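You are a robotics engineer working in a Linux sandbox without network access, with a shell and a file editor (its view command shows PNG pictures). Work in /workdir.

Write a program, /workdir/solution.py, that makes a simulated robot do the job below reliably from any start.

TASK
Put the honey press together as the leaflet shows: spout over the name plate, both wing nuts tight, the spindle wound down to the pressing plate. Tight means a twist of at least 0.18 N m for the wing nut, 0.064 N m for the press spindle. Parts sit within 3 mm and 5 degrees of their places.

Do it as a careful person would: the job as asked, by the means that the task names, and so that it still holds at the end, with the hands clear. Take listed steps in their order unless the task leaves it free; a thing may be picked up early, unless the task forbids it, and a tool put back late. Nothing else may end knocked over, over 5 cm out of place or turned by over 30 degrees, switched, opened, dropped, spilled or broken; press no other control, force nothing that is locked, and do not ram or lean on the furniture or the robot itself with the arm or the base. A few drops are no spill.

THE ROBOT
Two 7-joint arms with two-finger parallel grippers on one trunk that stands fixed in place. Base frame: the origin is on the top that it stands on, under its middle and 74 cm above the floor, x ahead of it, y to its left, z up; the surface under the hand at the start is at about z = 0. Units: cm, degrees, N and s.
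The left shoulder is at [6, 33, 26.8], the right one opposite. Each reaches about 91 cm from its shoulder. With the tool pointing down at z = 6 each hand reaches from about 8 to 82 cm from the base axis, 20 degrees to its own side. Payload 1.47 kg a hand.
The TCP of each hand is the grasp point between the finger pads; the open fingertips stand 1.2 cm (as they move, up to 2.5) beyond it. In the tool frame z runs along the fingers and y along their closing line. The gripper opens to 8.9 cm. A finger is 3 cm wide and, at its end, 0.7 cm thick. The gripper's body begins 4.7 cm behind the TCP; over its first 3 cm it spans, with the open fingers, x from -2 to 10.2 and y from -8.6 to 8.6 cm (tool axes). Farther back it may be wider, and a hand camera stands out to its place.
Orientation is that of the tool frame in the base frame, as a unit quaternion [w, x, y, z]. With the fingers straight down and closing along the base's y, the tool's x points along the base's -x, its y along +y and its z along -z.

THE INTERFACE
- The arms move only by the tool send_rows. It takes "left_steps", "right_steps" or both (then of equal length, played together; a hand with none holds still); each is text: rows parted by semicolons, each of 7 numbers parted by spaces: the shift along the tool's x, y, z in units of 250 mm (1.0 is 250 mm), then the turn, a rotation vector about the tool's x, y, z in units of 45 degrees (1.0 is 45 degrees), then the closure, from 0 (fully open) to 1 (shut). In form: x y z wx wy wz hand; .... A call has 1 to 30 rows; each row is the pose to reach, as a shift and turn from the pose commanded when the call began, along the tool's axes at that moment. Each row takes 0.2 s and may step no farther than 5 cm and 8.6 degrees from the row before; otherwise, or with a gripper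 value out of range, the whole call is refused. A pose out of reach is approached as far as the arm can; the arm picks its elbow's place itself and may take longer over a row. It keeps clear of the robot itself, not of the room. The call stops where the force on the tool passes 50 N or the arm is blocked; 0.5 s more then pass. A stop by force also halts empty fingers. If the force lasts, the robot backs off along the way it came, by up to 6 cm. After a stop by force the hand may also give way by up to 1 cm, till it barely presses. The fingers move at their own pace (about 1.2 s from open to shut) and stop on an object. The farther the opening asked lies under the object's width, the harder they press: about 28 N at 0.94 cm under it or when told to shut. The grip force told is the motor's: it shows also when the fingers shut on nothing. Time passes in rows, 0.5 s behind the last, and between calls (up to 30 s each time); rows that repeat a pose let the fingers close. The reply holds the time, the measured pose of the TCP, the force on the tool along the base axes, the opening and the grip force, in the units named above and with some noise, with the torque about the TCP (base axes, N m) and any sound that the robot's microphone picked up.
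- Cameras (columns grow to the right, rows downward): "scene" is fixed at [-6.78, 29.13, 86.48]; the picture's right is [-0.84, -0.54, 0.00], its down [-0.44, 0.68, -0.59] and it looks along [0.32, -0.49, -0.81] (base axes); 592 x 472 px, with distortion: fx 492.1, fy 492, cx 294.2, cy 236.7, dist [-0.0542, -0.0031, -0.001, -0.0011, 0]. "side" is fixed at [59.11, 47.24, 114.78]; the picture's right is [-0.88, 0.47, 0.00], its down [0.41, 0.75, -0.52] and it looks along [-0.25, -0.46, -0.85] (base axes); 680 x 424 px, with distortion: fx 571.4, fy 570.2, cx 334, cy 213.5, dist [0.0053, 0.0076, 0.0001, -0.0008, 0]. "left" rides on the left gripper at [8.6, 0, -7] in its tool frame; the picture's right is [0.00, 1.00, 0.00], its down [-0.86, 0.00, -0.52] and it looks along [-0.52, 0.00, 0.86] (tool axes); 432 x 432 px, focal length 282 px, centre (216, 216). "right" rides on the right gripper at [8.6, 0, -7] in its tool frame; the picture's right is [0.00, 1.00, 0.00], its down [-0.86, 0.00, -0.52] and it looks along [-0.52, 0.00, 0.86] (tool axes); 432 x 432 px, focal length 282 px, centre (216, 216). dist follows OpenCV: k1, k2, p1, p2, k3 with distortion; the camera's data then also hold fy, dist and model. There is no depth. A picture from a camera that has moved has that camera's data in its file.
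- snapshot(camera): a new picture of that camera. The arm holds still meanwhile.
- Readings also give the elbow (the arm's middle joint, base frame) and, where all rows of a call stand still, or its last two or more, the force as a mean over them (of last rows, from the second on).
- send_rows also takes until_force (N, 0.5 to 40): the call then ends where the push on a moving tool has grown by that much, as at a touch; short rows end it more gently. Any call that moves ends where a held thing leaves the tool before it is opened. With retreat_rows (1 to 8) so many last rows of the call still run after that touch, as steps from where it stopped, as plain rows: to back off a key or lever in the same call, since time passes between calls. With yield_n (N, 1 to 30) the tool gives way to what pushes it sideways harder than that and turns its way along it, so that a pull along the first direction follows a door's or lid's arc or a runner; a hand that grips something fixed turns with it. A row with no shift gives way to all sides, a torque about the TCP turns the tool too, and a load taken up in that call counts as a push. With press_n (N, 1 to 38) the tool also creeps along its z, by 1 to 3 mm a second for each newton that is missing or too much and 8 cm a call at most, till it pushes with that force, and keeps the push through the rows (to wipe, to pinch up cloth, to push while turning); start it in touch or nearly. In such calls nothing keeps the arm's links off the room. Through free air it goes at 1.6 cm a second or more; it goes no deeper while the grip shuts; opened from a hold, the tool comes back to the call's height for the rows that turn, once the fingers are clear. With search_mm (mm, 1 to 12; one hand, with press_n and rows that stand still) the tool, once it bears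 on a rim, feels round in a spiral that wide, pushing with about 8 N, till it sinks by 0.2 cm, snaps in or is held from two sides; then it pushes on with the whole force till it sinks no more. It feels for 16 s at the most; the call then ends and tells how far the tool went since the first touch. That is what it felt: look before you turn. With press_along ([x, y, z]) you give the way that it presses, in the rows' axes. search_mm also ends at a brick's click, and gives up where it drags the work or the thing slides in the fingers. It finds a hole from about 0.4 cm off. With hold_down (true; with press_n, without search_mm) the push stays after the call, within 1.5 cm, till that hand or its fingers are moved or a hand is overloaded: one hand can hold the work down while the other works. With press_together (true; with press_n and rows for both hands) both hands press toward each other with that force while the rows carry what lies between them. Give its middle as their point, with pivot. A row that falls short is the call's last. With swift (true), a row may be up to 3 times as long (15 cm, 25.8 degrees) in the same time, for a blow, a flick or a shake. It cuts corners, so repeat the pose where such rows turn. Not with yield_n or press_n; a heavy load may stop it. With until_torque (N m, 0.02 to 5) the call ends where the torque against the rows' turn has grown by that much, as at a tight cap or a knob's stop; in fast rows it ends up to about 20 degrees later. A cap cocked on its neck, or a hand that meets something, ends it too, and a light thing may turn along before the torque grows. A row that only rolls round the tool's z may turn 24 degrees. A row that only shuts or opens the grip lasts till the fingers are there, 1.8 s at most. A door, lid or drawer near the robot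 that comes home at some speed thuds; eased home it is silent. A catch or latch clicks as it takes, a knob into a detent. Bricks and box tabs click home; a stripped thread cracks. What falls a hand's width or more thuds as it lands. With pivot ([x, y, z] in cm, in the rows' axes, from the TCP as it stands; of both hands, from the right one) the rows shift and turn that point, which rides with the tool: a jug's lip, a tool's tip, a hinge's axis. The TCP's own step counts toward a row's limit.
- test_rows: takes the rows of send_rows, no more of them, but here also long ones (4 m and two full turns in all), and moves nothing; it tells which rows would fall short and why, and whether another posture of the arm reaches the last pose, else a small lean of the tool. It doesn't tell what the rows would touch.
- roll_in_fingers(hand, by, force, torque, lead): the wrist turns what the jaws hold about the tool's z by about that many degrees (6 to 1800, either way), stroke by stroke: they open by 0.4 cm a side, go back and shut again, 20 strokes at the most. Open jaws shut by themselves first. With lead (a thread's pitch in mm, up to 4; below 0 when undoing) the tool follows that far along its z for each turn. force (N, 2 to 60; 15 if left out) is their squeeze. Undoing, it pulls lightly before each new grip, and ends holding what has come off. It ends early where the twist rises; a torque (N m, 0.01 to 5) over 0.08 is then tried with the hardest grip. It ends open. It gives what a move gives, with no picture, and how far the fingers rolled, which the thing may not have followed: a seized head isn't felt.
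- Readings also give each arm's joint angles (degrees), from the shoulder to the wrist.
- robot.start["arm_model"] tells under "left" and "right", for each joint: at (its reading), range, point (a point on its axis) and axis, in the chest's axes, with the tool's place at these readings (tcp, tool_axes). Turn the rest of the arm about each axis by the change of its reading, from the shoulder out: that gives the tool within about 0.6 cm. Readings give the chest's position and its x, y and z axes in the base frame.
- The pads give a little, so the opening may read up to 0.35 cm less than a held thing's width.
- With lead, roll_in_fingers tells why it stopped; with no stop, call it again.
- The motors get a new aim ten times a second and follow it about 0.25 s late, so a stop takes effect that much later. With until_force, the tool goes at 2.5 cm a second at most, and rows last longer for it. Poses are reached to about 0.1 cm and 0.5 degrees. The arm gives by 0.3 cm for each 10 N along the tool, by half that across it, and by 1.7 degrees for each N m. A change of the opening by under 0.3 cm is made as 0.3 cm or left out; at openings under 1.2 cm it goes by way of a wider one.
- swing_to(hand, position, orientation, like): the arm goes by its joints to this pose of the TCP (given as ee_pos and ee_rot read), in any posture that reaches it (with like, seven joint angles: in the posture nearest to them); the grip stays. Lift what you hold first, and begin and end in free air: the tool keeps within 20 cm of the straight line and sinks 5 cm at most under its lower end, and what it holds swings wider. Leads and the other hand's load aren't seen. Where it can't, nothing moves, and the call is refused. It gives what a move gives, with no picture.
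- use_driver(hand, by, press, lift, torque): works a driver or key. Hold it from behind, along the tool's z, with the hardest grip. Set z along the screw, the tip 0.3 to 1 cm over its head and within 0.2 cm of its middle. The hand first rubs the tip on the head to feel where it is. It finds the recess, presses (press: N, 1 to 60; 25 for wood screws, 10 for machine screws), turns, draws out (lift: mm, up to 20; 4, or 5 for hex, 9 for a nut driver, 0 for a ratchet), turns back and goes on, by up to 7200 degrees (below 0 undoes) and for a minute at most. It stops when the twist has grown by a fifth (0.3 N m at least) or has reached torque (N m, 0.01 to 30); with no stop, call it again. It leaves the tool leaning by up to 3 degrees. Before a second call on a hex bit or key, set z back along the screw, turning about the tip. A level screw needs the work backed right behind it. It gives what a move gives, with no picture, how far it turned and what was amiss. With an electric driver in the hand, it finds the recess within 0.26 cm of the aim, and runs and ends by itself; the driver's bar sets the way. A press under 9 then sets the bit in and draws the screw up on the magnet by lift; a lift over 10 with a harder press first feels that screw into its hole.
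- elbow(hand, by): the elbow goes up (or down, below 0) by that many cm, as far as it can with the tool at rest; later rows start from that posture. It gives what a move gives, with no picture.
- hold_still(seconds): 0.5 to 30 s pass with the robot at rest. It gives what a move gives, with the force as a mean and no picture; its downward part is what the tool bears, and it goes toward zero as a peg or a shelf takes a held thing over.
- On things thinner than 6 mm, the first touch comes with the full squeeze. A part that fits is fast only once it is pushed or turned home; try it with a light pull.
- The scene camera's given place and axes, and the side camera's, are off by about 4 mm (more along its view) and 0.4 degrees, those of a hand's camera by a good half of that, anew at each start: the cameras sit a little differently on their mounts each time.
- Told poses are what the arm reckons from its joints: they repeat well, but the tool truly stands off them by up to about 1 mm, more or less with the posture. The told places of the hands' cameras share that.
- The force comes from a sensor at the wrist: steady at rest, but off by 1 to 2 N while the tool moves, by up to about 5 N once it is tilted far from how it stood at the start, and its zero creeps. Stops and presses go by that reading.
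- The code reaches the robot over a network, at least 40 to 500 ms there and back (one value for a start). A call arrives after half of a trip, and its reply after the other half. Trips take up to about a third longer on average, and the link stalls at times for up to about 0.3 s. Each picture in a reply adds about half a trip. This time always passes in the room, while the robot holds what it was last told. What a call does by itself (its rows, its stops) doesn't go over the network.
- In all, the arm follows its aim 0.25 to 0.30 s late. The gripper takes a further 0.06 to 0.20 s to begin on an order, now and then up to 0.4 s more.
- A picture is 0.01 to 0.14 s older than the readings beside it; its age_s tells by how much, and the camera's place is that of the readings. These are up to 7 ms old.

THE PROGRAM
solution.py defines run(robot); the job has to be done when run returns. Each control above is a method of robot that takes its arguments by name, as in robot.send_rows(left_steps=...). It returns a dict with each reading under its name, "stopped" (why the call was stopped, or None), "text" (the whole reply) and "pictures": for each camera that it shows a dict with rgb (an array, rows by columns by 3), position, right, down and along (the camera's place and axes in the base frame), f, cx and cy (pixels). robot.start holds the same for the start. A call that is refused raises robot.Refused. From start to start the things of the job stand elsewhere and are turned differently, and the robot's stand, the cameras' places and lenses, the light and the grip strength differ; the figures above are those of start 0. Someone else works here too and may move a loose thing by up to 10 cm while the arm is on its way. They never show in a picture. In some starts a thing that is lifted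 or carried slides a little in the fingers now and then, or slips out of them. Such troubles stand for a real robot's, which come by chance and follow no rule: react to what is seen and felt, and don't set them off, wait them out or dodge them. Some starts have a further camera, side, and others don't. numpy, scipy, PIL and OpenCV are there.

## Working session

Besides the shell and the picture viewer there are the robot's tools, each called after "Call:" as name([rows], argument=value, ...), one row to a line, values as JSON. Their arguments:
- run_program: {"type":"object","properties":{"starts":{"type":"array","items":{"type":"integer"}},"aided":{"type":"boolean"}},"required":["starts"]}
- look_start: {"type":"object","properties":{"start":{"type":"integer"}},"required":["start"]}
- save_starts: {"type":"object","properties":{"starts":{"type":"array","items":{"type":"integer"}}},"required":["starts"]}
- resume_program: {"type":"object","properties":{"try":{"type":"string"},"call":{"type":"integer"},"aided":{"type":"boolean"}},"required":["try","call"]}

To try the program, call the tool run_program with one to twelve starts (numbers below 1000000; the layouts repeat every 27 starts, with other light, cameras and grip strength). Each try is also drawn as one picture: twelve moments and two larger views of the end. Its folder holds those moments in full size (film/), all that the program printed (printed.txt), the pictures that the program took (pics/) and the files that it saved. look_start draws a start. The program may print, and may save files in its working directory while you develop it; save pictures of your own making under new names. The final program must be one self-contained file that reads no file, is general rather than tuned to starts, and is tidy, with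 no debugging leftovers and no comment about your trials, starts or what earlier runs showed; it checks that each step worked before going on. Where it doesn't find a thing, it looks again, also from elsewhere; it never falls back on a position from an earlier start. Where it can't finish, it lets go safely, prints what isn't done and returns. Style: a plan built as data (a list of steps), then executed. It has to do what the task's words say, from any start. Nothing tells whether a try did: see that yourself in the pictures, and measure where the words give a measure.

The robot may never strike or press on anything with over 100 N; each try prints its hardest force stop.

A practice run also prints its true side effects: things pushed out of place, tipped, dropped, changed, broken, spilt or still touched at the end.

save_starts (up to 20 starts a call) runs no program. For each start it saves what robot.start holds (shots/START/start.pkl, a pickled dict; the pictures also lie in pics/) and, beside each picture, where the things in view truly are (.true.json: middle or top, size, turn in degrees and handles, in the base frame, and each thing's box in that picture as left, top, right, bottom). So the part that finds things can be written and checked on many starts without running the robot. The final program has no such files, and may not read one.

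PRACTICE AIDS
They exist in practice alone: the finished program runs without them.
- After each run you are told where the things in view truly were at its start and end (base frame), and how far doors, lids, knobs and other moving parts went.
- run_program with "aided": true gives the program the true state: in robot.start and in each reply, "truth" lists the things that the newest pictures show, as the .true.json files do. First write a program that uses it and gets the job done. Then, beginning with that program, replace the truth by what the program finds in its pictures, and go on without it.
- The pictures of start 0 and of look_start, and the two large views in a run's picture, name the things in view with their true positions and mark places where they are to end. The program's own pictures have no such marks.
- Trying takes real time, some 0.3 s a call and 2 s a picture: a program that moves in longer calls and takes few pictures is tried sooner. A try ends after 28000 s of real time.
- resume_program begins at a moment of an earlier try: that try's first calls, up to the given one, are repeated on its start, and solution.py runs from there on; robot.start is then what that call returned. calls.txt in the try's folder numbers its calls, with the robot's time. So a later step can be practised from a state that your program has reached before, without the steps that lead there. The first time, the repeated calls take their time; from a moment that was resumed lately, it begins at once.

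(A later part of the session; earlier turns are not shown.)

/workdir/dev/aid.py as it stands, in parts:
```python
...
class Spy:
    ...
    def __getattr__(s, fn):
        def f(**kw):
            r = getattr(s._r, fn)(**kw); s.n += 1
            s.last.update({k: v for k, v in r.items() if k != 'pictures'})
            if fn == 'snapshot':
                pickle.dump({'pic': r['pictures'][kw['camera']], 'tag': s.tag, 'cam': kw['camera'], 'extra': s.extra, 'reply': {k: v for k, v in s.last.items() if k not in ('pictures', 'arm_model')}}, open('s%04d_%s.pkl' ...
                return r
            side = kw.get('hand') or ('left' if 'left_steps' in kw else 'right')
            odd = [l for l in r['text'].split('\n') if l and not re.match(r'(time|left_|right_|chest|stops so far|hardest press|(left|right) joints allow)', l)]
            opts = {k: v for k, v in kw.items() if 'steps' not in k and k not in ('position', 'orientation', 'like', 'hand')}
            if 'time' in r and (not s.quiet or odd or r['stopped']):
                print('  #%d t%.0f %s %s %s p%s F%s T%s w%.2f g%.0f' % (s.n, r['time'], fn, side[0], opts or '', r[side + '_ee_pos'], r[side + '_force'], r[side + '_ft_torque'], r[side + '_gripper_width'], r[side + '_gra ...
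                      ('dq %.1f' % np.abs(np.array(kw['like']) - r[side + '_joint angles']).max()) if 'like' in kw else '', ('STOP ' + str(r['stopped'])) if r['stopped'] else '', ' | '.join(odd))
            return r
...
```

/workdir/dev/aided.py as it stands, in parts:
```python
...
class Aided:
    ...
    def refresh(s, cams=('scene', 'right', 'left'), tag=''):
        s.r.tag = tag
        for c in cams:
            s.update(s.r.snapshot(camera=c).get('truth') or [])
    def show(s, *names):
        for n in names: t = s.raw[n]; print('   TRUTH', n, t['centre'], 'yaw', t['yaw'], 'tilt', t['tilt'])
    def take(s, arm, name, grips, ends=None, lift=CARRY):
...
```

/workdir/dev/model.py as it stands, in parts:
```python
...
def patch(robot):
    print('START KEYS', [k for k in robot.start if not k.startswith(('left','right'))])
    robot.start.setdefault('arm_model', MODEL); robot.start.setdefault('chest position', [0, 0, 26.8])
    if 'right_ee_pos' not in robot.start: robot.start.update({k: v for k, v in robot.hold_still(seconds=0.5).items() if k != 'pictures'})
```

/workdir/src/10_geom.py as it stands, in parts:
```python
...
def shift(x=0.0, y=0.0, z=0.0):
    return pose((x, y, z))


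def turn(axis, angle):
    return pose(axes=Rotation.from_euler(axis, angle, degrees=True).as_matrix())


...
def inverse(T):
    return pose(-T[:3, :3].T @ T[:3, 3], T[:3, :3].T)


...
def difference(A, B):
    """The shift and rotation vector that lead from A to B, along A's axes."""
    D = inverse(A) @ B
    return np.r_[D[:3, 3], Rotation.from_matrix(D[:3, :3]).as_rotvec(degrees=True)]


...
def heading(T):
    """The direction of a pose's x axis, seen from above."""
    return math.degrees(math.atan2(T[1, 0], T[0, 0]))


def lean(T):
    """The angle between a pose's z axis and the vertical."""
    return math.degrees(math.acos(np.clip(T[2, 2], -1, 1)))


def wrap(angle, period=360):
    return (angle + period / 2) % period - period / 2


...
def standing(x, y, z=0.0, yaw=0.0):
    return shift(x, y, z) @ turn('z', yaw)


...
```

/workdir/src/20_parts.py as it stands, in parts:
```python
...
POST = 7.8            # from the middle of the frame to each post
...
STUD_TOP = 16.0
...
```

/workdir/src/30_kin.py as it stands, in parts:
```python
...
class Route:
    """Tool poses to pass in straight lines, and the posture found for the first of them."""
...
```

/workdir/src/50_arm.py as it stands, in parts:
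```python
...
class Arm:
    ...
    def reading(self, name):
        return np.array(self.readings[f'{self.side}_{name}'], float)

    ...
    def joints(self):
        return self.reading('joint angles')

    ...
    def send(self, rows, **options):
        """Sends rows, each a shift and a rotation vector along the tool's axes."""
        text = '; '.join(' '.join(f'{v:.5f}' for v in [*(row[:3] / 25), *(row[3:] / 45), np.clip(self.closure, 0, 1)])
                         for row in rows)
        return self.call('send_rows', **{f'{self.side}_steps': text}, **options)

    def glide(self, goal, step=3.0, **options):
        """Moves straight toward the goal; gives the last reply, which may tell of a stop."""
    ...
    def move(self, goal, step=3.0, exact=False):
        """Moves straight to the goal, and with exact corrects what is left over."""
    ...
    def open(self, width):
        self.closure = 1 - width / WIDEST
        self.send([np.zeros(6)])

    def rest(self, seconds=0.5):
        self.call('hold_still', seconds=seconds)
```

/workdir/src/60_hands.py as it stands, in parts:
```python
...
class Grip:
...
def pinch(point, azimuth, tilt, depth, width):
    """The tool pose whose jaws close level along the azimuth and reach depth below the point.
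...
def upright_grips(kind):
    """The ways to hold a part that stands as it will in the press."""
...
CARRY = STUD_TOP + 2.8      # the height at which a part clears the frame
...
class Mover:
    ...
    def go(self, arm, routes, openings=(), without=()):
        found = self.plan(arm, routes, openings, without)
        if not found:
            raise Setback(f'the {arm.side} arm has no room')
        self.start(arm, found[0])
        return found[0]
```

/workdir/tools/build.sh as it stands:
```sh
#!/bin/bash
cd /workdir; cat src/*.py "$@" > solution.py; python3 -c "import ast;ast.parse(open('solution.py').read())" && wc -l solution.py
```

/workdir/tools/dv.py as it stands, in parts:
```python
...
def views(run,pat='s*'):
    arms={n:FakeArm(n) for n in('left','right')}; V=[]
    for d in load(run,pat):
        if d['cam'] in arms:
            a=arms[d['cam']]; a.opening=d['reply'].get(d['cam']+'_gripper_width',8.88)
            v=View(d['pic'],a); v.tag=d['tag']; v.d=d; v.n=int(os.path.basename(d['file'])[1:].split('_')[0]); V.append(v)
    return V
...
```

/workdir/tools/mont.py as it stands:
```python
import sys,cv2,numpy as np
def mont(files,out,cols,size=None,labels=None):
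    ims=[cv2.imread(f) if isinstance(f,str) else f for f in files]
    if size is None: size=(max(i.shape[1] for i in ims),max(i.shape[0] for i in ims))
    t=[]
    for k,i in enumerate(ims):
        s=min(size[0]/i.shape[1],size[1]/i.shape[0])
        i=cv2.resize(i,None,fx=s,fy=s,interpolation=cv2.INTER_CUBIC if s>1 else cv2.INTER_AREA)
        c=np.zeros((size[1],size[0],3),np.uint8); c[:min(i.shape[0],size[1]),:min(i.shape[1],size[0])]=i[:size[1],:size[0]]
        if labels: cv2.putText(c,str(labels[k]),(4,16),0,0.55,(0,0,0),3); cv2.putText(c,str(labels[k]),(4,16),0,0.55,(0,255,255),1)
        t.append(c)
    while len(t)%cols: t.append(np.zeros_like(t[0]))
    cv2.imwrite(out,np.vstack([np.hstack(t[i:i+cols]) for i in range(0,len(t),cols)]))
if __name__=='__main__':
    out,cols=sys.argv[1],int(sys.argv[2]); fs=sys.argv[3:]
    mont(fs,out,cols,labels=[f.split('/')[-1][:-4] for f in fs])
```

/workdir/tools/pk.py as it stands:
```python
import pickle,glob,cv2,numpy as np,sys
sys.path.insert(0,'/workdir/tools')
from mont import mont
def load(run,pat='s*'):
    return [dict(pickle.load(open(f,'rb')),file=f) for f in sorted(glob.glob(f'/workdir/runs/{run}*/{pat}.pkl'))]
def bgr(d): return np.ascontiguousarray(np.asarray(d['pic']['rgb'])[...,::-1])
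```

```bash
cd /workdir && cut -c1-200 runs/009_start1/printed.txt | grep -v '^left_\|^right_\|^chest' | head -75; python3 - <<'E'
exec(open('/workdir/tools/dv.py').read())
V=views('009')+views('008')
print([(v.n,v.tag) for v in V])
pick=[v for v in views('009') if v.tag in('tight','pre_spindle','held_spindle','over_spindle','on_spindle')]+[v for v in views('008') if v.tag in('pre_nut','over_nut','on_nut')]
mont([np.uint8(v.rgb[...,::-1]) for v in pick],'tmp/a.png',4,labels=[v.tag for v in pick])
E
```

```text
START KEYS ['stopped', 'text', 'time', 'chest position', 'chest axes', 'truth', 'pictures', 'arm_model']
  #3 t270 send_rows r  p[33.01, -18.37, 17.48] F[0.2, -0.8, 0.0] T[0.13, 0.03, 0.01] w5.25 g0   
  #4 t271 send_rows r  p[33.01, -18.35, 17.92] F[0.2, -0.8, 0.1] T[0.11, 0.03, 0.0] w5.25 g0   
  #5 t274 send_rows r  p[32.98, -18.37, 17.87] F[0.5, -0.5, 0.1] T[0.08, 0.07, 0.0] w5.25 g0   
  #6 t275 hold_still r {'seconds': 1} p[33.0, -18.38, 17.89] F[0.2, -0.5, 0.0] T[0.08, 0.03, 0.01] w5.25 g0   
  #7 t277 send_rows r  p[33.01, -18.39, 17.9] F[0.3, -0.8, -0.1] T[0.13, 0.03, 0.01] w3.95 g23   
  #8 t279 hold_still r {'seconds': 1} p[33.01, -18.39, 17.9] F[0.2, -0.6, 0.0] T[0.1, 0.03, 0.01] w3.95 g24   
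  #9 t279 send_rows r  p[33.01, -18.39, 17.89] F[0.0, -0.4, 0.0] T[0.09, 0.01, 0.03] w3.95 g23   
  #10 t280 hold_still r {'seconds': 0.5} p[33.01, -18.39, 17.89] F[0.3, -0.6, 0.1] T[0.11, 0.05, 0.01] w3.95 g23   
turned 56.717495822497824 0.01
  #11 t281 send_rows r  p[33.0, -18.38, 17.89] F[0.2, -0.7, 0.0] T[0.08, 0.02, 0.03] w3.95 g23   
  #12 t282 hold_still r {'seconds': 0.5} p[33.01, -18.38, 17.89] F[0.3, -0.6, 0.1] T[0.09, 0.05, 0.0] w3.95 g23   
turned 52.822339264822006 0.0
  #13 t283 send_rows r  p[33.0, -18.38, 17.89] F[0.2, -0.4, 0.0] T[0.1, 0.04, 0.02] w3.95 g24   
  #14 t284 hold_still r {'seconds': 0.5} p[33.0, -18.38, 17.89] F[0.3, -0.5, 0.0] T[0.1, 0.06, 0.0] w3.95 g23   
turned 48.6691771777597 0.0
  #15 t285 send_rows r  p[33.0, -18.38, 17.89] F[0.3, -0.6, -0.2] T[0.1, 0.05, 0.04] w3.95 g23   
  #16 t286 hold_still r {'seconds': 0.5} p[33.0, -18.38, 17.89] F[0.2, -0.4, 0.0] T[0.09, 0.05, 0.04] w3.95 g23   
turned 44.66621017208764 0.04
  #17 t287 send_rows r  p[33.0, -18.38, 17.89] F[0.0, -0.2, -0.1] T[0.11, 0.04, 0.03] w3.95 g24   
  #18 t288 hold_still r {'seconds': 0.5} p[33.0, -18.38, 17.89] F[0.2, -0.3, -0.1] T[0.09, 0.04, 0.01] w3.95 g24   
turned 40.601940798509446 0.01
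  #19 t289 send_rows r  p[32.99, -18.38, 17.89] F[0.3, -0.8, -0.1] T[0.1, 0.02, 0.04] w3.95 g24   
  #20 t290 hold_still r {'seconds': 0.5} p[32.99, -18.38, 17.89] F[0.2, -0.5, -0.1] T[0.09, 0.03, 0.01] w3.95 g23   
turned 36.47083427178257 0.01
  #21 t291 send_rows r  p[32.99, -18.37, 17.89] F[0.4, -0.4, -0.1] T[0.09, 0.08, 0.03] w3.95 g24   
  #22 t292 hold_still r {'seconds': 0.5} p[32.99, -18.37, 17.89] F[0.4, -0.4, -0.1] T[0.09, 0.08, 0.01] w3.95 g24   
turned 32.882023321408184 0.01
  #23 t293 send_rows r  p[32.99, -18.37, 17.88] F[0.4, -0.4, -0.3] T[0.1, 0.07, 0.06] w3.95 g23   
  #24 t294 hold_still r {'seconds': 0.5} p[32.99, -18.37, 17.88] F[0.3, -0.4, -0.2] T[0.09, 0.05, 0.04] w3.95 g23   
turned 28.96154576297463 0.04
   TRUTH nut 2 [33.0, -18.3, 16.2] yaw -61.0 tilt 0
  #26 t295 send_rows r  p[32.99, -18.37, 17.88] F[0.3, -0.5, -0.2] T[0.08, 0.04, 0.01] w5.25 g0   
  #27 t296 send_rows r  p[33.05, -18.37, 23.9] F[0.3, -0.6, -0.1] T[0.09, 0.03, 0.0] w5.25 g0   
  #28 t297 send_rows r  p[33.01, -18.37, 23.89] F[0.4, -0.7, -0.3] T[0.1, 0.05, 0.0] w6.65 g0   
  #29 t300 send_rows r  p[44.79, -23.83, 17.49] F[0.2, -0.5, -0.2] T[0.06, 0.04, -0.01] w6.65 g0   
take spindle 6 cost 0.63 True [  2.3   -9.86  10.77 136.57   2.29  53.14  49.54] plan+go 4.2s
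   TRUTH spindle [44.8, -23.8, 5.4] yaw 82.0 tilt 0
  #31 t302 send_rows r  p[44.81, -23.8, 10.51] F[0.4, -0.6, 0.0] T[0.09, 0.05, 0.01] w6.65 g0   
  #32 t304 send_rows r  p[44.8, -23.8, 10.52] F[0.3, -0.6, 0.3] T[0.09, 0.03, 0.0] w5.04 g23   
  #33 t305 hold_still r {'seconds': 0.5} p[44.8, -23.8, 10.52] F[0.4, -0.5, 0.2] T[0.06, 0.06, 0.0] w5.04 g23   
  gripped 5.04 expected 4.5
  #34 t308 send_rows r  p[44.74, -23.79, 29.09] F[0.7, -0.4, -1.2] T[0.06, 0.08, 0.01] w5.04 g23   
  #35 t310 hold_still r {'seconds': 0.5} p[44.75, -23.77, 29.03] F[0.4, -0.6, -1.1] T[0.09, 0.06, 0.02] w5.04 g24   
   TRUTH spindle [44.8, -23.8, 23.9] yaw 82.0 tilt 0
  load shift [-0.04 -0.03 -0.01  0.13  0.09 -0.11]
  #37 t313 swing_to r  p[33.01, -10.53, 28.61] F[0.5, -0.7, -1.1] T[0.09, 0.06, 0.0] w5.04 g23 dq 0.7  
  #38 t314 send_rows r  p[33.03, -10.54, 28.62] F[0.6, -0.5, -1.2] T[0.08, 0.08, 0.01] w5.04 g24   
  #39 t315 send_rows r  p[32.95, -10.45, 26.25] F[0.6, -0.3, -1.0] T[0.06, 0.09, 0.01] w5.04 g24   
   TRUTH spindle [33.0, -10.4, 21.1] yaw 180.0 tilt 0
  #41 t319 send_rows r {'until_force': 3} p[32.97, -10.49, 25.02] F[0.4, -0.9, 0.1] T[0.08, 0.08, 0.0] w5.04 g23  STOP stopped in row 14 (right hand): the force on the tool changed by as much as was a
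  #42 t320 hold_still r {'seconds': 0.5} p[32.97, -10.49, 25.02] F[0.3, -0.8, 0.0] T[0.09, 0.08, 0.01] w5.04 g23   
   TRUTH spindle [33.0, -10.4, 19.9] yaw 180.0 tilt 0
tip z [ 32.96 -10.48  15.3 ]
  #44 t322 send_rows r {'press_n': 3, 'until_torque': 0.05} p[33.03, -10.41, 24.68] F[-0.1, 1.9, 0.1] T[0.29, 0.08, -0.01] w5.04 g24   
stroke 0 [   0.1     0.01    0.34    0.47    0.27 -179.84] j7 124.9
   TRUTH spindle [33.0, -10.4, 19.6] yaw -1.0 tilt 0
  #46 t324 send_rows r  p[32.97, -10.48, 24.63] F[0.3, -0.4, -0.3] T[0.06, 0.05, 0.01] w6.23 g0   
  #47 t326 send_rows r  p[32.98, -10.48, 24.64] F[0.5, -0.6, 0.0] T[0.08, 0.06, 0.01] w6.23 g0   
  #48 t328 send_rows r  p[32.98, -10.47, 24.66] F[0.7, -0.4, 0.0] T[0.06, 0.1, 0.0] w5.04 g24   
  #49 t331 send_rows r {'press_n': 3, 'until_torque': 0.05} p[33.02, -10.41, 24.36] F[-0.5, 2.0, 2.5] T[0.24, 0.09, 0.03] w5.04 g24   
stroke 1 [   0.07    0.      0.3    -0.49    0.14 -179.43] j7 127.1
   TRUTH spindle [33.0, -10.4, 19.3] yaw 179.0 tilt 0
  #51 t332 send_rows r  p[33.0, -10.45, 24.3] F[0.2, -0.6, -0.2] T[0.1, 0.03, 0.01] w6.23 g0   
  #52 t335 send_rows r  p[33.0, -10.5, 24.31] F[0.6, -0.4, -0.3] T[0.06, 0.07, 0.01] w6.23 g0   
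  #53 t336 send_rows r  p[32.99, -10.46, 24.33] F[0.5, -0.6, 0.1] T[0.1, 0.09, 0.01] w5.04 g24   
  #54 t339 send_rows r {'press_n': 3, 'until_torque': 0.05} p[33.01, -10.43, 24.03] F[0.2, 2.3, -0.2] T[0.08, 0.04, 0.03] w5.04 g24   
stroke 2 [   0.04    0.      0.3    -0.      0.   -179.59] j7 130.1
   TRUTH spindle [33.0, -10.4, 19.0] yaw -1.0 tilt 0
  #56 t340 send_rows r  p[33.02, -10.45, 24.02] F[0.4, -0.5, -0.1] T[0.08, 0.06, 0.02] w6.23 g0   
  #57 t343 send_rows r  p[32.92, -10.47, 24.04] F[0.6, -0.7, -0.4] T[0.1, 0.08, 0.0] w6.23 g0   
  #58 t345 send_rows r  p[32.94, -10.5, 24.08] F[0.6, -0.6, -0.2] T[0.08, 0.09, 0.01] w5.04 g23   
  #59 t413 roll_in_fingers r {'by': 1800, 'force': 15, 'torque': 0.1, 'lead': 2} p[33.01, -10.41, 22.52] F[0.7, -0.4, -0.2] T[0.06, 0.11, 0.01] w7.46 g0   fingers rolled: 1120.0 | strokes: 7
time: 413.3
fingers rolled: 1120.0
[(2, ''), (25, 'tight'), (30, 'pre_spindle'), (36, 'held_spindle'), (40, 'over_spindle'), (43, 'on_spindle'), (45, 'turned'), (50, 'turned'), (55, 'turned'), (60, 'turned'), (2, ''), (19, 'pre_nut'), (25, 'held_nut'), (29, 'over_nut'), (32, 'on_nut'), (34, 'turned'), (39, 'turned'), (44, 'turned'), (49, 'turned'), (54, 'turned'), (59, 'turned'), (64, 'turned'), (69, 'turned'), (74, 'turned'), (79, 'turned'), (84, 'turned'), (89, 'turned')]
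```

View /workdir/tmp/a.png

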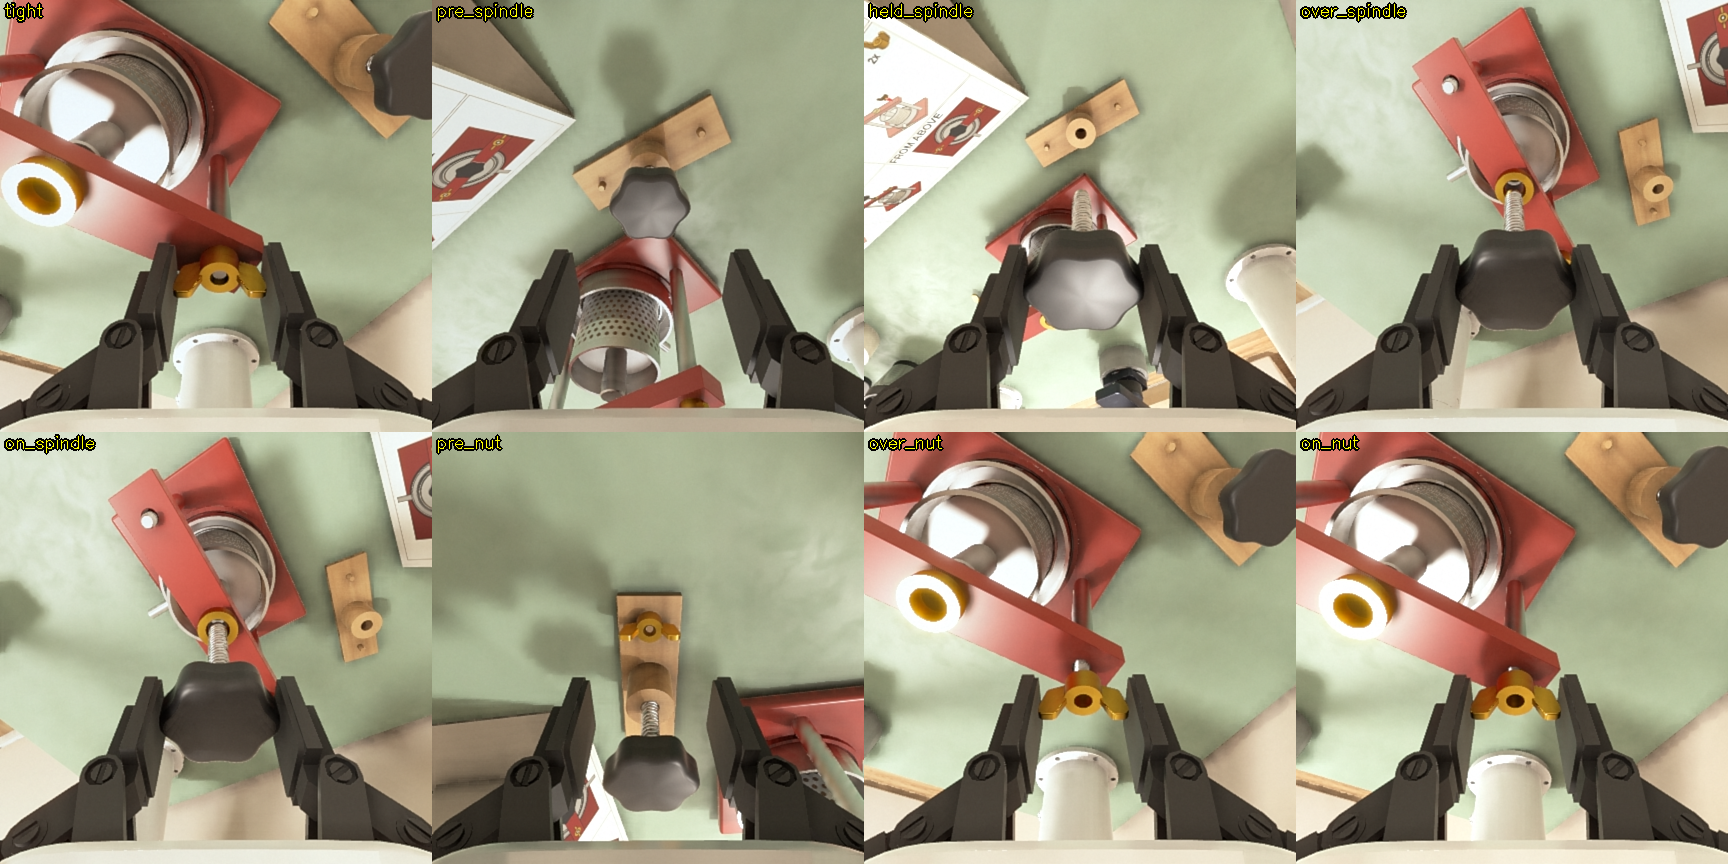

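```bash
cd /workdir
tail -2 runs/009_start1/calls.txt
cat > dev/ex7.py <<'E'

def roll(arm, angle, step=20, **o):
    n = math.ceil(abs(angle) / step)
    return arm.send([np.r_[0, 0, 0, 0, 0, angle * k / n] for k in range(1, n + 1)], **o)
def lying_grips(tilts):
    G = []
    for az in (0, 180):
        for t in tilts:
            G.append(Grip(turn('x', -90) @ pinch((0, -1.9, 0), az, t, 0.7, 4.0), 4.0, 5.4, abs(t) / 20))
    return G
def profile(R, stop, n=14, d=3):
    h0 = heading(R.tool)
    for k in range(n):
        r = roll(R, d); a = R.reading('ft_torque')[2]; R.rest(0.5); print('   turned %.1f' % wrap(h0 - heading(R.tool)), a, R.reading('ft_torque')[2], R.reading('force'), R.opening)
        if abs(R.reading('ft_torque')[2]) > stop: break
def run(robot):
    patch(robot)
    s = Aided(robot); R, L, P = s.R, s.L, s.b.poses
    s.refresh(('scene', 'right'))
    P['nut 2'] = standing(33, -18.3, 15.1, -61); P['nut 1'] = standing(31.7, 8.8, .9, 45) @ turn('x', 90) @ shift(z=-1.1)
    F = P['frame']
    R.move(shift(z=-0.3) @ R.tool)
    for k in range(4):
        R.open(6.2); roll(R, -180); R.open(0)
        T0 = R.tool; r = roll(R, 180, step=10, press_n=2, until_torque=0.06)
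        print('stroke', k, difference(T0, R.tool), 'j7', R.joints[6]); s.refresh(['right'], 'turned'); s.show('spindle')
        if r['stopped']: break
    s.r.quiet = True
    R.rest(); print('after', R.reading('ft_torque'))
    profile(R, 0.25); s.refresh(['right'], 'turned'); s.show('spindle', 'plate', 'bar')
    s.r.quiet = False
    R.open(6.6); R.move(shift(z=6) @ R.tool)
    # nut 2
    R.open(5.2)
    N = P['nut 2'] = standing(33, -18.3, 15.1, -61)
    at = [pinch((0, 0, 1.9), a, 0, 1.0, 4.0) for a in (0, 180)]
    route = s.m.go(R, [Route([shift(z=8) @ N @ a, N @ a, N @ a @ turn('z', 60), N @ a @ turn('z', 120)]) for a in at], (4, 5.2), ['nut 2', 'spindle'])
    R.move(route.corners[1], step=1); R.open(0); R.rest()
    r = roll(R, 120, step=5, until_torque=0.15); print(difference(route.corners[1], R.tool))
    s.r.quiet = True
    R.rest(); print('after', R.reading('ft_torque'))
    profile(R, 0.5); s.refresh(['right'], 'turned'); s.show('nut 2', 'bar', 'frame')
    s.r.quiet = False
    R.open(5.2); R.move(shift(z=10) @ R.tool)
    # stand nut 1 up
    grips = [g for g in lying_grips([0]) if (inverse(g.at)[:3, 2] @ [1, 0, 0]) > 0.5]
    g = s.take(R, 'nut 1', grips, lift=8)
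    at = inverse(R.load)
    ends = [standing(30, 12, 0, a) @ turn('x', t) for a in range(0, 360, 20) for t in (25, -25)]
    ends = [shift(z=0.9 * math.sin(math.radians(25))) @ E for E in ends]
    route = s.m.go(R, [Route([shift(z=5) @ E @ at, shift(z=0.1) @ E @ at], 0, E) for E in ends], (4.0, 5.4))
    print('tilt', 180 - lean(route.corners[0]), route.posture, route.cost)
    R.move(shift(z=0.6) @ route.corners[1], step=1); s.refresh(['right'], 'over'); s.show('nut 1')
    R.glide(shift(z=-0.5) @ route.corners[1], step=0.08, until_force=2); R.rest()
    s.refresh(['right'], 'down'); s.show('nut 1')
    R.open(5.4); R.held = None; R.rest()
    s.refresh(['right'], 'open'); s.show('nut 1')
    R.move(shift(z=6) @ R.tool, step=1)
    s.refresh(['right'], 'up'); s.show('nut 1')
    print('CALLS', s.r.n)
E
tools/build.sh dev/aid.py dev/aided.py dev/model.py dev/ex7.py
```

```text
240 413.3 s roll_in_fingers
241 413.4 s snapshot
1030 solution.py
```

Call:
resume_program(try="009_start1", call=240, aided=true)

```text
start 1: the program ran to its end; ended at 505 s after 83 calls; force stops 0; side effects: none; picture: runs/010_start1/film.png
truly, at the start (base frame, cm): drip pan middle [29.4, 21.9, 1.5], turned -161.0 degrees; comb basket middle [17.5, -26.3, 4.0], turned 115.0 degrees; pressing plate middle [36.5, -39.2, 2.4], turned -166.0 degrees; cross bar middle [44.4, 10.2, 1.2], turned -88.0 degrees; wing nut middle [31.7, 8.8, 0.9], turned 45.0 degrees; wing nut middle [44.2, -28.7, 1.9], turned 172.0 degrees; press spindle middle [44.9, -23.8, 5.4], turned 82.0 degrees; honey press leaflet middle [60.8, 0.0, 13.3], turned -90.0 degrees; honey press frame middle [33.0, -10.5, 8.0], turned -90.0 degrees; spindle rest middle [44.9, -23.8, 2.0],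 turned -98.0 degrees; feed lid middle [41.5, 39.0, 5.0], turned 90.0 degrees; cone strainer middle [27.0, 39.5, 4.0], turned -90.0 degrees
truly, at the end (base frame, cm): drip pan middle [31.5, -10.5, 3.3], turned -89.0 degrees; comb basket middle [33.0, -10.5, 6.2], turned 0.0 degrees; pressing plate middle [33.0, -10.4, 9.8], turned -40.0 degrees; cross bar middle [33.0, -10.4, 14.7], turned -91.0 degrees; wing nut middle [29.9, 11.9, 1.1], turned 139.0 degrees; press spindle middle [33.0, -10.4, 16.9], turned 180.0 degrees; honey press frame middle [33.0, -10.5, 8.0], turned -90.0 degrees; cone strainer middle [27.0, 39.5, 4.0], turned -90.0 degrees; feed lid middle [41.5, 39.0, 5.0], turned 90.0 degrees; honey press leaflet middle [60.8, 0.0, 13.3], turned -90.0 degrees; spindle rest middle [44.8, -23.8, 2.0], turned -98.0 degrees; pulp cup middle [21.5, 51.5, 4.0], turned -90.0 degrees; juicer auger middle [45.5, 52.0, 4.1], turned -90.0 degrees
8] F[0.7, -0.5, 0.0] T[0.08, 0.1, 0.01] w5.49 g0 dq 0.3  
  #63 t482 send_rows r  p[32.2, 8.2, 9.62] F[0.3, -0.7, -0.3] T[0.11, 0.04, 0.01] w5.49 g0   
take nut 1 1 cost 3.62 False [-54.06 -46.82 102.11 118.75  53.56  62.4   66.24] plan+go 3.1s
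   TRUTH nut 1 [31.7, 8.8, 0.9] yaw 45.0 tilt 90
  #65 t484 send_rows r  p[32.3, 8.19, 2.6] F[0.3, -0.6, -0.3] T[0.09, 0.05, 0.01] w5.49 g0   
  #66 t486 send_rows r  p[32.31, 8.16, 2.56] F[0.5, -0.5, -0.1] T[0.1, 0.04, 0.01] w3.99 g24   
  #67 t487 hold_still r {'seconds': 0.5} p[32.31, 8.16, 2.56] F[0.5, -0.7, 0.2] T[0.1, 0.04, 0.01] w3.99 g24   
  gripped 3.99 expected 4.0
  #68 t488 send_rows r  p[32.21, 8.3, 9.73] F[0.2, -0.7, -0.7] T[0.1, 0.02, 0.01] w3.99 g24   
  #69 t490 hold_still r {'seconds': 0.5} p[32.23, 8.28, 9.68] F[0.3, -0.6, -0.9] T[0.09, 0.05, 0.01] w3.99 g24   
   TRUTH nut 1 [31.6, 8.9, 8.0] yaw 45.0 tilt 90
  load shift [-0.03 -0.02  0.    0.   -0.   -0.  ]
  #71 t492 swing_to r  p[35.78, 16.36, 7.77] F[1.0, -1.5, -0.3] T[0.09, 0.1, 0.2] w3.99 g24 dq 0.9  
  #72 t494 swing_to r  p[29.59, 11.44, 7.85] F[0.8, -1.6, -0.7] T[0.06, 0.03, 0.23] w3.99 g24 dq 2.7  
  #73 t495 send_rows r  p[29.6, 11.45, 7.93] F[0.8, -1.8, -0.8] T[0.08, 0.02, 0.24] w3.99 g24   
tilt 64.99999999999997 [-67.52 -48.35 139.33 151.09  14.37 -63.7   34.67] 3.802640278344577
  #74 t497 send_rows r  p[29.57, 11.52, 3.51] F[1.0, -2.1, -0.6] T[0.07, 0.05, 0.28] w3.99 g24   
   TRUTH nut 1 [30.3, 12.5, 2.1] yaw 140.0 tilt 25
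  #76 t500 send_rows r {'until_force': 2} p[29.61, 11.49, 2.83] F[1.1, -1.9, 0.3] T[0.09, 0.01, 0.26] w3.99 g24  STOP stopped in row 13 (right hand): the force on the tool changed by as much as was asked; the commanded pose now lies on the row's line, as far along as the tool got stopped in row 13 (right hand): the force on the tool changed by as much as was asked; the commanded pose now lies on the row's line, as far along as the tool got
  #77 t501 hold_still r {'seconds': 0.5} p[29.61, 11.48, 2.83] F[0.9, -1.8, 0.1] T[0.1, 0.01, 0.27] w3.99 g24   
   TRUTH nut 1 [30.3, 12.4, 1.4] yaw 140.0 tilt 25
  #79 t502 send_rows r  p[29.61, 11.48, 2.83] F[0.9, -2.1, -0.4] T[0.08, 0.03, 0.27] w5.35 g0   
  #80 t503 hold_still r {'seconds': 0.5} p[29.61, 11.48, 2.83] F[0.8, -2.1, -0.5] T[0.09, 0.02, 0.27] w5.35 g0   
   TRUTH nut 1 [29.9, 11.9, 1.1] yaw 139.0 tilt 0
  #82 t505 send_rows r  p[29.63, 11.44, 8.79] F[0.8, -1.9, -0.5] T[0.08, 0.02, 0.24] w5.35 g0   
   TRUTH nut 1 [29.9, 11.9, 1.1] yaw 139.0 tilt 0
CALLS 83
```

```bash
cd /workdir && cut -c1-220 runs/010_start1/printed.txt | grep -v '^left_\|^right_\|^chest' | head -75; python3 - <<'E'
exec(open('/workdir/tools/dv.py').read())
pick=views('010')
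print([(v.n,v.tag) for v in pick])
mont([np.uint8(v.rgb[...,::-1]) for v in pick[-8:]],'tmp/a.png',4,labels=[v.tag for v in pick[-8:]])
E
```

```text
START KEYS ['stopped', 'text', 'time', 'chest position', 'chest axes', 'fingers rolled', 'strokes', 'truth', 'pictures', 'arm_model']
  #3 t414 send_rows r  p[33.01, -10.43, 22.23] F[0.5, -0.5, -0.3] T[0.07, 0.08, 0.02] w7.46 g0   
  #4 t415 send_rows r  p[33.01, -10.44, 22.22] F[0.6, -0.5, -0.4] T[0.07, 0.08, 0.02] w6.23 g0   
  #5 t418 send_rows r  p[33.02, -10.46, 22.18] F[0.7, -0.3, -0.2] T[0.04, 0.09, 0.01] w6.23 g0   
  #6 t420 send_rows r  p[33.01, -10.45, 22.2] F[0.5, -0.1, -0.1] T[0.06, 0.08, 0.02] w5.04 g24   
  #7 t423 send_rows r {'press_n': 2, 'until_torque': 0.06} p[32.92, -10.48, 21.98] F[-0.7, -0.5, 0.2] T[0.03, 0.0, -0.1] w5.04 g24  STOP stopped in row 14 (right hand): the torque grew by the amount asked; the commanded 
stroke 0 [ -0.09  -0.     0.22   0.3    0.56 128.03] j7 129.0
   TRUTH spindle [32.9, -10.4, 16.9] yaw -170.0 tilt 0
after [ 0.02 -0.01 -0.09]
   turned 2.5 0.12 0.12 [ 0.1 -0.6 -0.2] 5.04
   turned 5.8 0.12 0.09 [ 0.2 -0.3 -0.3] 5.04
   turned 8.6 0.12 0.11 [ 0.1 -0.5 -0.3] 5.04
   turned 10.7 0.52 0.51 [ 3.  -0.6 -0.4] 5.04
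   TRUTH spindle [33.0, -10.4, 16.9] yaw 180.0 tilt 0
   TRUTH plate [33.0, -10.4, 9.8] yaw -40.0 tilt 0
   TRUTH bar [33.0, -10.4, 14.7] yaw -91.0 tilt 0
  #19 t433 send_rows r  p[32.96, -10.46, 21.96] F[0.5, -0.5, -0.3] T[0.08, 0.06, 0.01] w6.65 g0   
  #20 t434 send_rows r  p[32.95, -10.58, 28.0] F[0.4, -0.6, -0.6] T[0.1, 0.06, 0.02] w6.65 g0   
  #21 t435 send_rows r  p[32.93, -10.48, 27.95] F[0.5, -0.5, -0.4] T[0.08, 0.07, 0.0] w5.25 g0   
  #22 t440 swing_to r  p[33.03, -18.32, 26.36] F[0.7, -0.4, -0.3] T[0.05, 0.1, 0.01] w5.25 g0 dq 0.5  
  #23 t440 send_rows r  p[33.03, -18.31, 26.36] F[0.5, -0.6, -0.3] T[0.08, 0.08, 0.0] w5.25 g0   
  #24 t443 send_rows r  p[32.92, -18.31, 18.42] F[0.4, -0.6, -0.5] T[0.08, 0.07, 0.01] w5.25 g0   
  #25 t444 send_rows r  p[32.95, -18.35, 18.44] F[1.5, -2.7, 0.1] T[0.08, 0.05, 0.0] w3.95 g24   
  #26 t445 hold_still r {'seconds': 0.5} p[32.95, -18.35, 18.44] F[1.6, -2.9, 0.1] T[0.09, 0.06, 0.0] w3.95 g24   
  #27 t447 send_rows r {'until_torque': 0.15} p[32.94, -18.34, 18.44] F[0.8, -1.0, -0.1] T[0.07, 0.07, -0.08] w3.95 g23  STOP stopped in row 3 (right hand): the torque grew by the amount asked; the commanded pose is now 
[-0.07  0.01 -0.05 -0.3  -0.2  11.28]
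after [ 0.08  0.07 -0.03]
   turned 2.5 0.22 0.11 [ 0.4 -0.6 -0.2] 3.95
   turned 5.3 0.18 0.11 [ 0.5 -0.5 -0.2] 3.95
   turned 8.3 0.27 0.22 [ 0.6 -0.5 -0.2] 3.95
   turned 11.5 0.22 0.16 [-1.3 -0.7 -0.5] 3.99
   turned 14.3 0.24 0.12 [ 1.4 -0.7 -0.4] 3.99
   turned 17.4 0.18 0.13 [-0.1 -0.1 -0.2] 3.99
   turned 20.5 0.17 0.11 [ 0.8 -0.3 -0.5] 3.95
   turned 23.3 0.12 0.07 [ 0.6 -0.3 -0.3] 3.95
   turned 26.4 0.04 0.02 [ 0.3 -0.6 -0.5] 3.92
   turned 29.7 0.01 -0.01 [-0.2  0.1 -0.2] 3.88
   turned 32.9 -0.08 -0.06 [ 0.4 -0.9 -0.2] 3.81
   turned 35.9 -0.1 -0.11 [ 0.7 -0.5 -0.4] 3.71
   turned 38.7 -0.14 -0.14 [ 0.5  0.  -0.3] 3.64
   turned 42.0 -0.2 -0.2 [ 0.4 -0.2  0. ] 3.53
   TRUTH nut 2 [33.0, -18.3, 16.1] yaw -80.0 tilt 0
   TRUTH bar [33.0, -10.4, 14.7] yaw -91.0 tilt 0
   TRUTH frame [33.0, -10.5, 8.0] yaw -90.0 tilt 0
  #58 t476 send_rows r  p[32.93, -18.3, 18.41] F[0.3, -0.6, -0.3] T[0.11, 0.04, 0.02] w5.14 g0   
  #59 t477 send_rows r  p[33.02, -18.32, 28.42] F[0.3, -0.7, -0.4] T[0.12, 0.04, 0.01] w5.14 g0   
  #60 t478 send_rows r  p[33.03, -18.31, 28.4] F[0.2, -0.6, -0.5] T[0.09, 0.03, 0.01] w5.49 g0   
  #61 t480 swing_to r  p[35.77, 1.57, 24.02] F[0.3, -0.7, -0.3] T[0.1, 0.03, 0.03] w5.49 g0 dq 1.8  
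  #62 t482 swing_to r  p[32.3, 8.29, 9.58] F[0.7, -0.5, 0.0] T[0.08, 0.1, 0.01] w5.49 g0 dq 0.3  
  #63 t482 send_rows r  p[32.2, 8.2, 9.62] F[0.3, -0.7, -0.3] T[0.11, 0.04, 0.01] w5.49 g0   
take nut 1 1 cost 3.62 False [-54.06 -46.82 102.11 118.75  53.56  62.4   66.24] plan+go 3.1s
   TRUTH nut 1 [31.7, 8.8, 0.9] yaw 45.0 tilt 90
  #65 t484 send_rows r  p[32.3, 8.19, 2.6] F[0.3, -0.6, -0.3] T[0.09, 0.05, 0.01] w5.49 g0   
  #66 t486 send_rows r  p[32.31, 8.16, 2.56] F[0.5, -0.5, -0.1] T[0.1, 0.04, 0.01] w3.99 g24   
  #67 t487 hold_still r {'seconds': 0.5} p[32.31, 8.16, 2.56] F[0.5, -0.7, 0.2] T[0.1, 0.04, 0.01] w3.99 g24   
  gripped 3.99 expected 4.0
  #68 t488 send_rows r  p[32.21, 8.3, 9.73] F[0.2, -0.7, -0.7] T[0.1, 0.02, 0.01] w3.99 g24   
  #69 t490 hold_still r {'seconds': 0.5} p[32.23, 8.28, 9.68] F[0.3, -0.6, -0.9] T[0.09, 0.05, 0.01] w3.99 g24   
   TRUTH nut 1 [31.6, 8.9, 8.0] yaw 45.0 tilt 90
  load shift [-0.03 -0.02  0.    0.   -0.   -0.  ]
  #71 t492 swing_to r  p[35.78, 16.36, 7.77] F[1.0, -1.5, -0.3] T[0.09, 0.1, 0.2] w3.99 g24 dq 0.9  
  #72 t494 swing_to r  p[29.59, 11.44, 7.85] F[0.8, -1.6, -0.7] T[0.06, 0.03, 0.23] w3.99 g24 dq 2.7  
  #73 t495 send_rows r  p[29.6, 11.45, 7.93] F[0.8, -1.8, -0.8] T[0.08, 0.02, 0.24] w3.99 g24   
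tilt 64.99999999999997 [-67.52 -48.35 139.33 151.09  14.37 -63.7   34.67] 3.802640278344577
  #74 t497 send_rows r  p[29.57, 11.52, 3.51] F[1.0, -2.1, -0.6] T[0.07, 0.05, 0.28] w3.99 g24   
   TRUTH nut 1 [30.3, 12.5, 2.1] yaw 140.0 tilt 25
  #76 t500 send_rows r {'until_force': 2} p[29.61, 11.49, 2.83] F[1.1, -1.9, 0.3] T[0.09, 0.01, 0.26] w3.99 g24  STOP stopped in row 13 (right hand): the force on the tool changed by as much as was asked; the commanded p
  #77 t501 hold_still r {'seconds': 0.5} p[29.61, 11.48, 2.83] F[0.9, -1.8, 0.1] T[0.1, 0.01, 0.27] w3.99 g24   
   TRUTH nut 1 [30.3, 12.4, 1.4] yaw 140.0 tilt 25
  #79 t502 send_rows r  p[29.61, 11.48, 2.83] F[0.9, -2.1, -0.4] T[0.08, 0.03, 0.27] w5.35 g0   
  #80 t503 hold_still r {'seconds': 0.5} p[29.61, 11.48, 2.83] F[0.8, -2.1, -0.5] T[0.09, 0.02, 0.27] w5.35 g0   
   TRUTH nut 1 [29.9, 11.9, 1.1] yaw 139.0 tilt 0
  #82 t505 send_rows r  p[29.63, 11.44, 8.79] F[0.8, -1.9, -0.5] T[0.08, 0.02, 0.24] w5.35 g0   
   TRUTH nut 1 [29.9, 11.9, 1.1] yaw 139.0 tilt 0
CALLS 83
[(2, ''), (8, 'turned'), (18, 'turned'), (57, 'turned'), (64, 'pre_nut'), (70, 'held_nut'), (75, 'over'), (78, 'down'), (81, 'open'), (83, 'up')]
```

View /workdir/tmp/a.png

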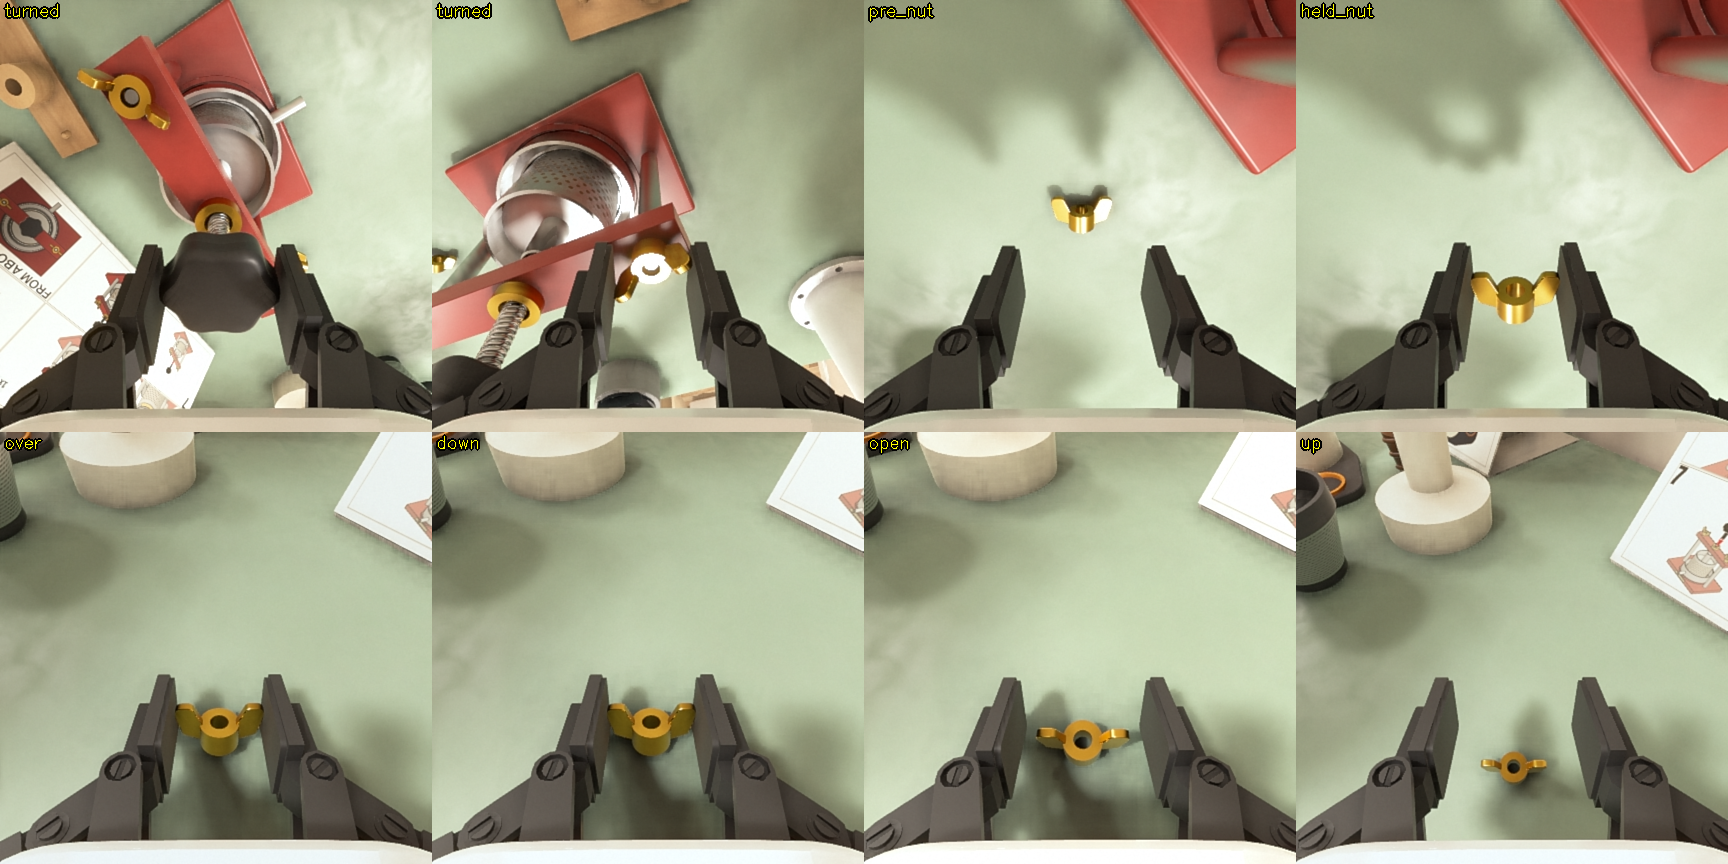

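```bash
cd /workdir
cat > dev/ex8.py <<'E'

def roll(arm, angle, step=20, **o):
    n = math.ceil(abs(angle) / step)
    return arm.send([np.r_[0, 0, 0, 0, 0, angle * k / n] for k in range(1, n + 1)], **o)
def run(robot):
    patch(robot)
    s = Aided(robot); R, L, P = s.R, s.L, s.b.poses
    s.refresh(('scene', 'right'))
    P['nut 2'] = standing(44.2, -28.7, 0.8, 172); P['nut 1'] = standing(31.7, 8.8, .9, 45) @ turn('x', 90) @ shift(z=-1.1)
    F = P['frame']
    s.r.quiet = True
    def trial(name, E, at, off, tilt=0, depth=1.0, search=False):
        G = shift(*off) @ E @ turn('x', tilt)
        R.move(shift(z=0.5) @ G @ at, step=1); R.rest(); R.move(shift(z=0.3) @ G @ at, step=1); R.rest(); f0 = R.reading('force')
        R.glide(shift(z=-depth) @ G @ at, step=0.06, until_force=4); R.rest()
        print('OFF', off, 'tilt', tilt, 'at', (R.tool @ R.load)[:3, 3] - E[:3, 3], 'F', R.reading('force') - f0)
        if search:
            r = R.send([np.zeros(6)] * 2, press_n=6, search_mm=4); R.rest()
            print('  searched', (R.tool @ R.load)[:3, 3] - E[:3, 3], 'F', R.reading('force') - f0)
        s.refresh(['right'], 'on'); s.show(name)
        R.glide(shift(z=1.0) @ G @ at, step=0.1, until_force=6); R.rest()
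        print('  lifted', (R.tool @ R.load)[:3, 3] - E[:3, 3], 'F', R.reading('force') - f0)
        s.refresh(['right'], 'off'); s.show(name)
    grips = [Grip(pinch((0, 0, 1.9), a, 0, 1.0, 4.0), 4.0, 5.2) for a in (0, 180)]
    g = s.take(R, 'nut 2', grips)
    at = inverse(R.load)
    ends = [F @ standing(0, -POST, STUD_TOP, a) for a in range(0, 360, 90)]
    route = s.m.go(R, [Route([shift(z=3) @ E @ at, shift(z=-1.1) @ E @ at, shift(z=-1.1) @ E @ at @ turn('z', 90), shift(z=-1.1) @ E @ at @ turn('z', 180)], 0, E) for E in ends], (4.0, 5.2))
    E = route.grip; print('E', heading(E), 'tool', heading(E @ at))
    for off in [(0.3, 0), (0, 0.3), (0.2, 0), (0, 0.2), (0.12, 0), (0, 0.12), (0, 0)]: trial('nut 2', E, at, off)
    trial('nut 2', E, at, (0.3, 0), search=True)
    trial('nut 2', E, at, (0, 0.3), search=True)
    R.move(shift(z=0.3) @ E @ at, step=1); R.glide(shift(z=-1) @ E @ at, step=0.06, until_force=4); R.rest()
    R.open(5.2); R.held = None; R.move(shift(z=6) @ R.tool, step=1); s.refresh(['right'], 'free'); s.show('nut 2')
    g = s.take(R, 'spindle', upright_grips('spindle'), lift=CARRY + 0.5)
    at = inverse(R.load)
    ends = [F @ standing(0, 0.1, 15.9, a) for a in range(0, 360, 90)]
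    route = s.m.go(R, [Route([shift(z=3) @ E @ at, shift(z=-1) @ E @ at], 0, E) for E in ends], (4.0, 6.6))
    E = route.grip; print('E', heading(E), 'tool', heading(E @ at))
    for off in [(0.4, 0), (0.25, 0), (0, 0.25), (0.15, 0), (0, 0)]: trial('spindle', E, at, off)
    trial('spindle', E, at, (0, 0), tilt=4)
    trial('spindle', E, at, (0, 0), tilt=8)
    trial('spindle', E, at, (0.4, 0), search=True)
    R.move(shift(z=0.3) @ E @ at, step=1); R.glide(shift(z=-1) @ E @ at, step=0.06, until_force=4); R.rest()
    R.open(6.6); R.held = None; R.rest(2); s.refresh(['right'], 'free'); s.show('spindle'); R.move(shift(z=6) @ R.tool, step=1); R.rest(2); s.refresh(['right'], 'free'); s.show('spindle')
    print('CALLS', s.r.n)
E
sed -i "s/('STOP ' + str(r\['stopped'\])) if r\['stopped'\] else '', ' | '.join(odd))/('STOP ' + str(r['stopped'])[:75]) if r['stopped'] else '', ' | '.join(l for l in odd if l != r['stopped']))/" dev/aid.py
tools/build.sh dev/aid.py dev/aided.py dev/model.py dev/ex8.py
```

```text
1016 solution.py
```

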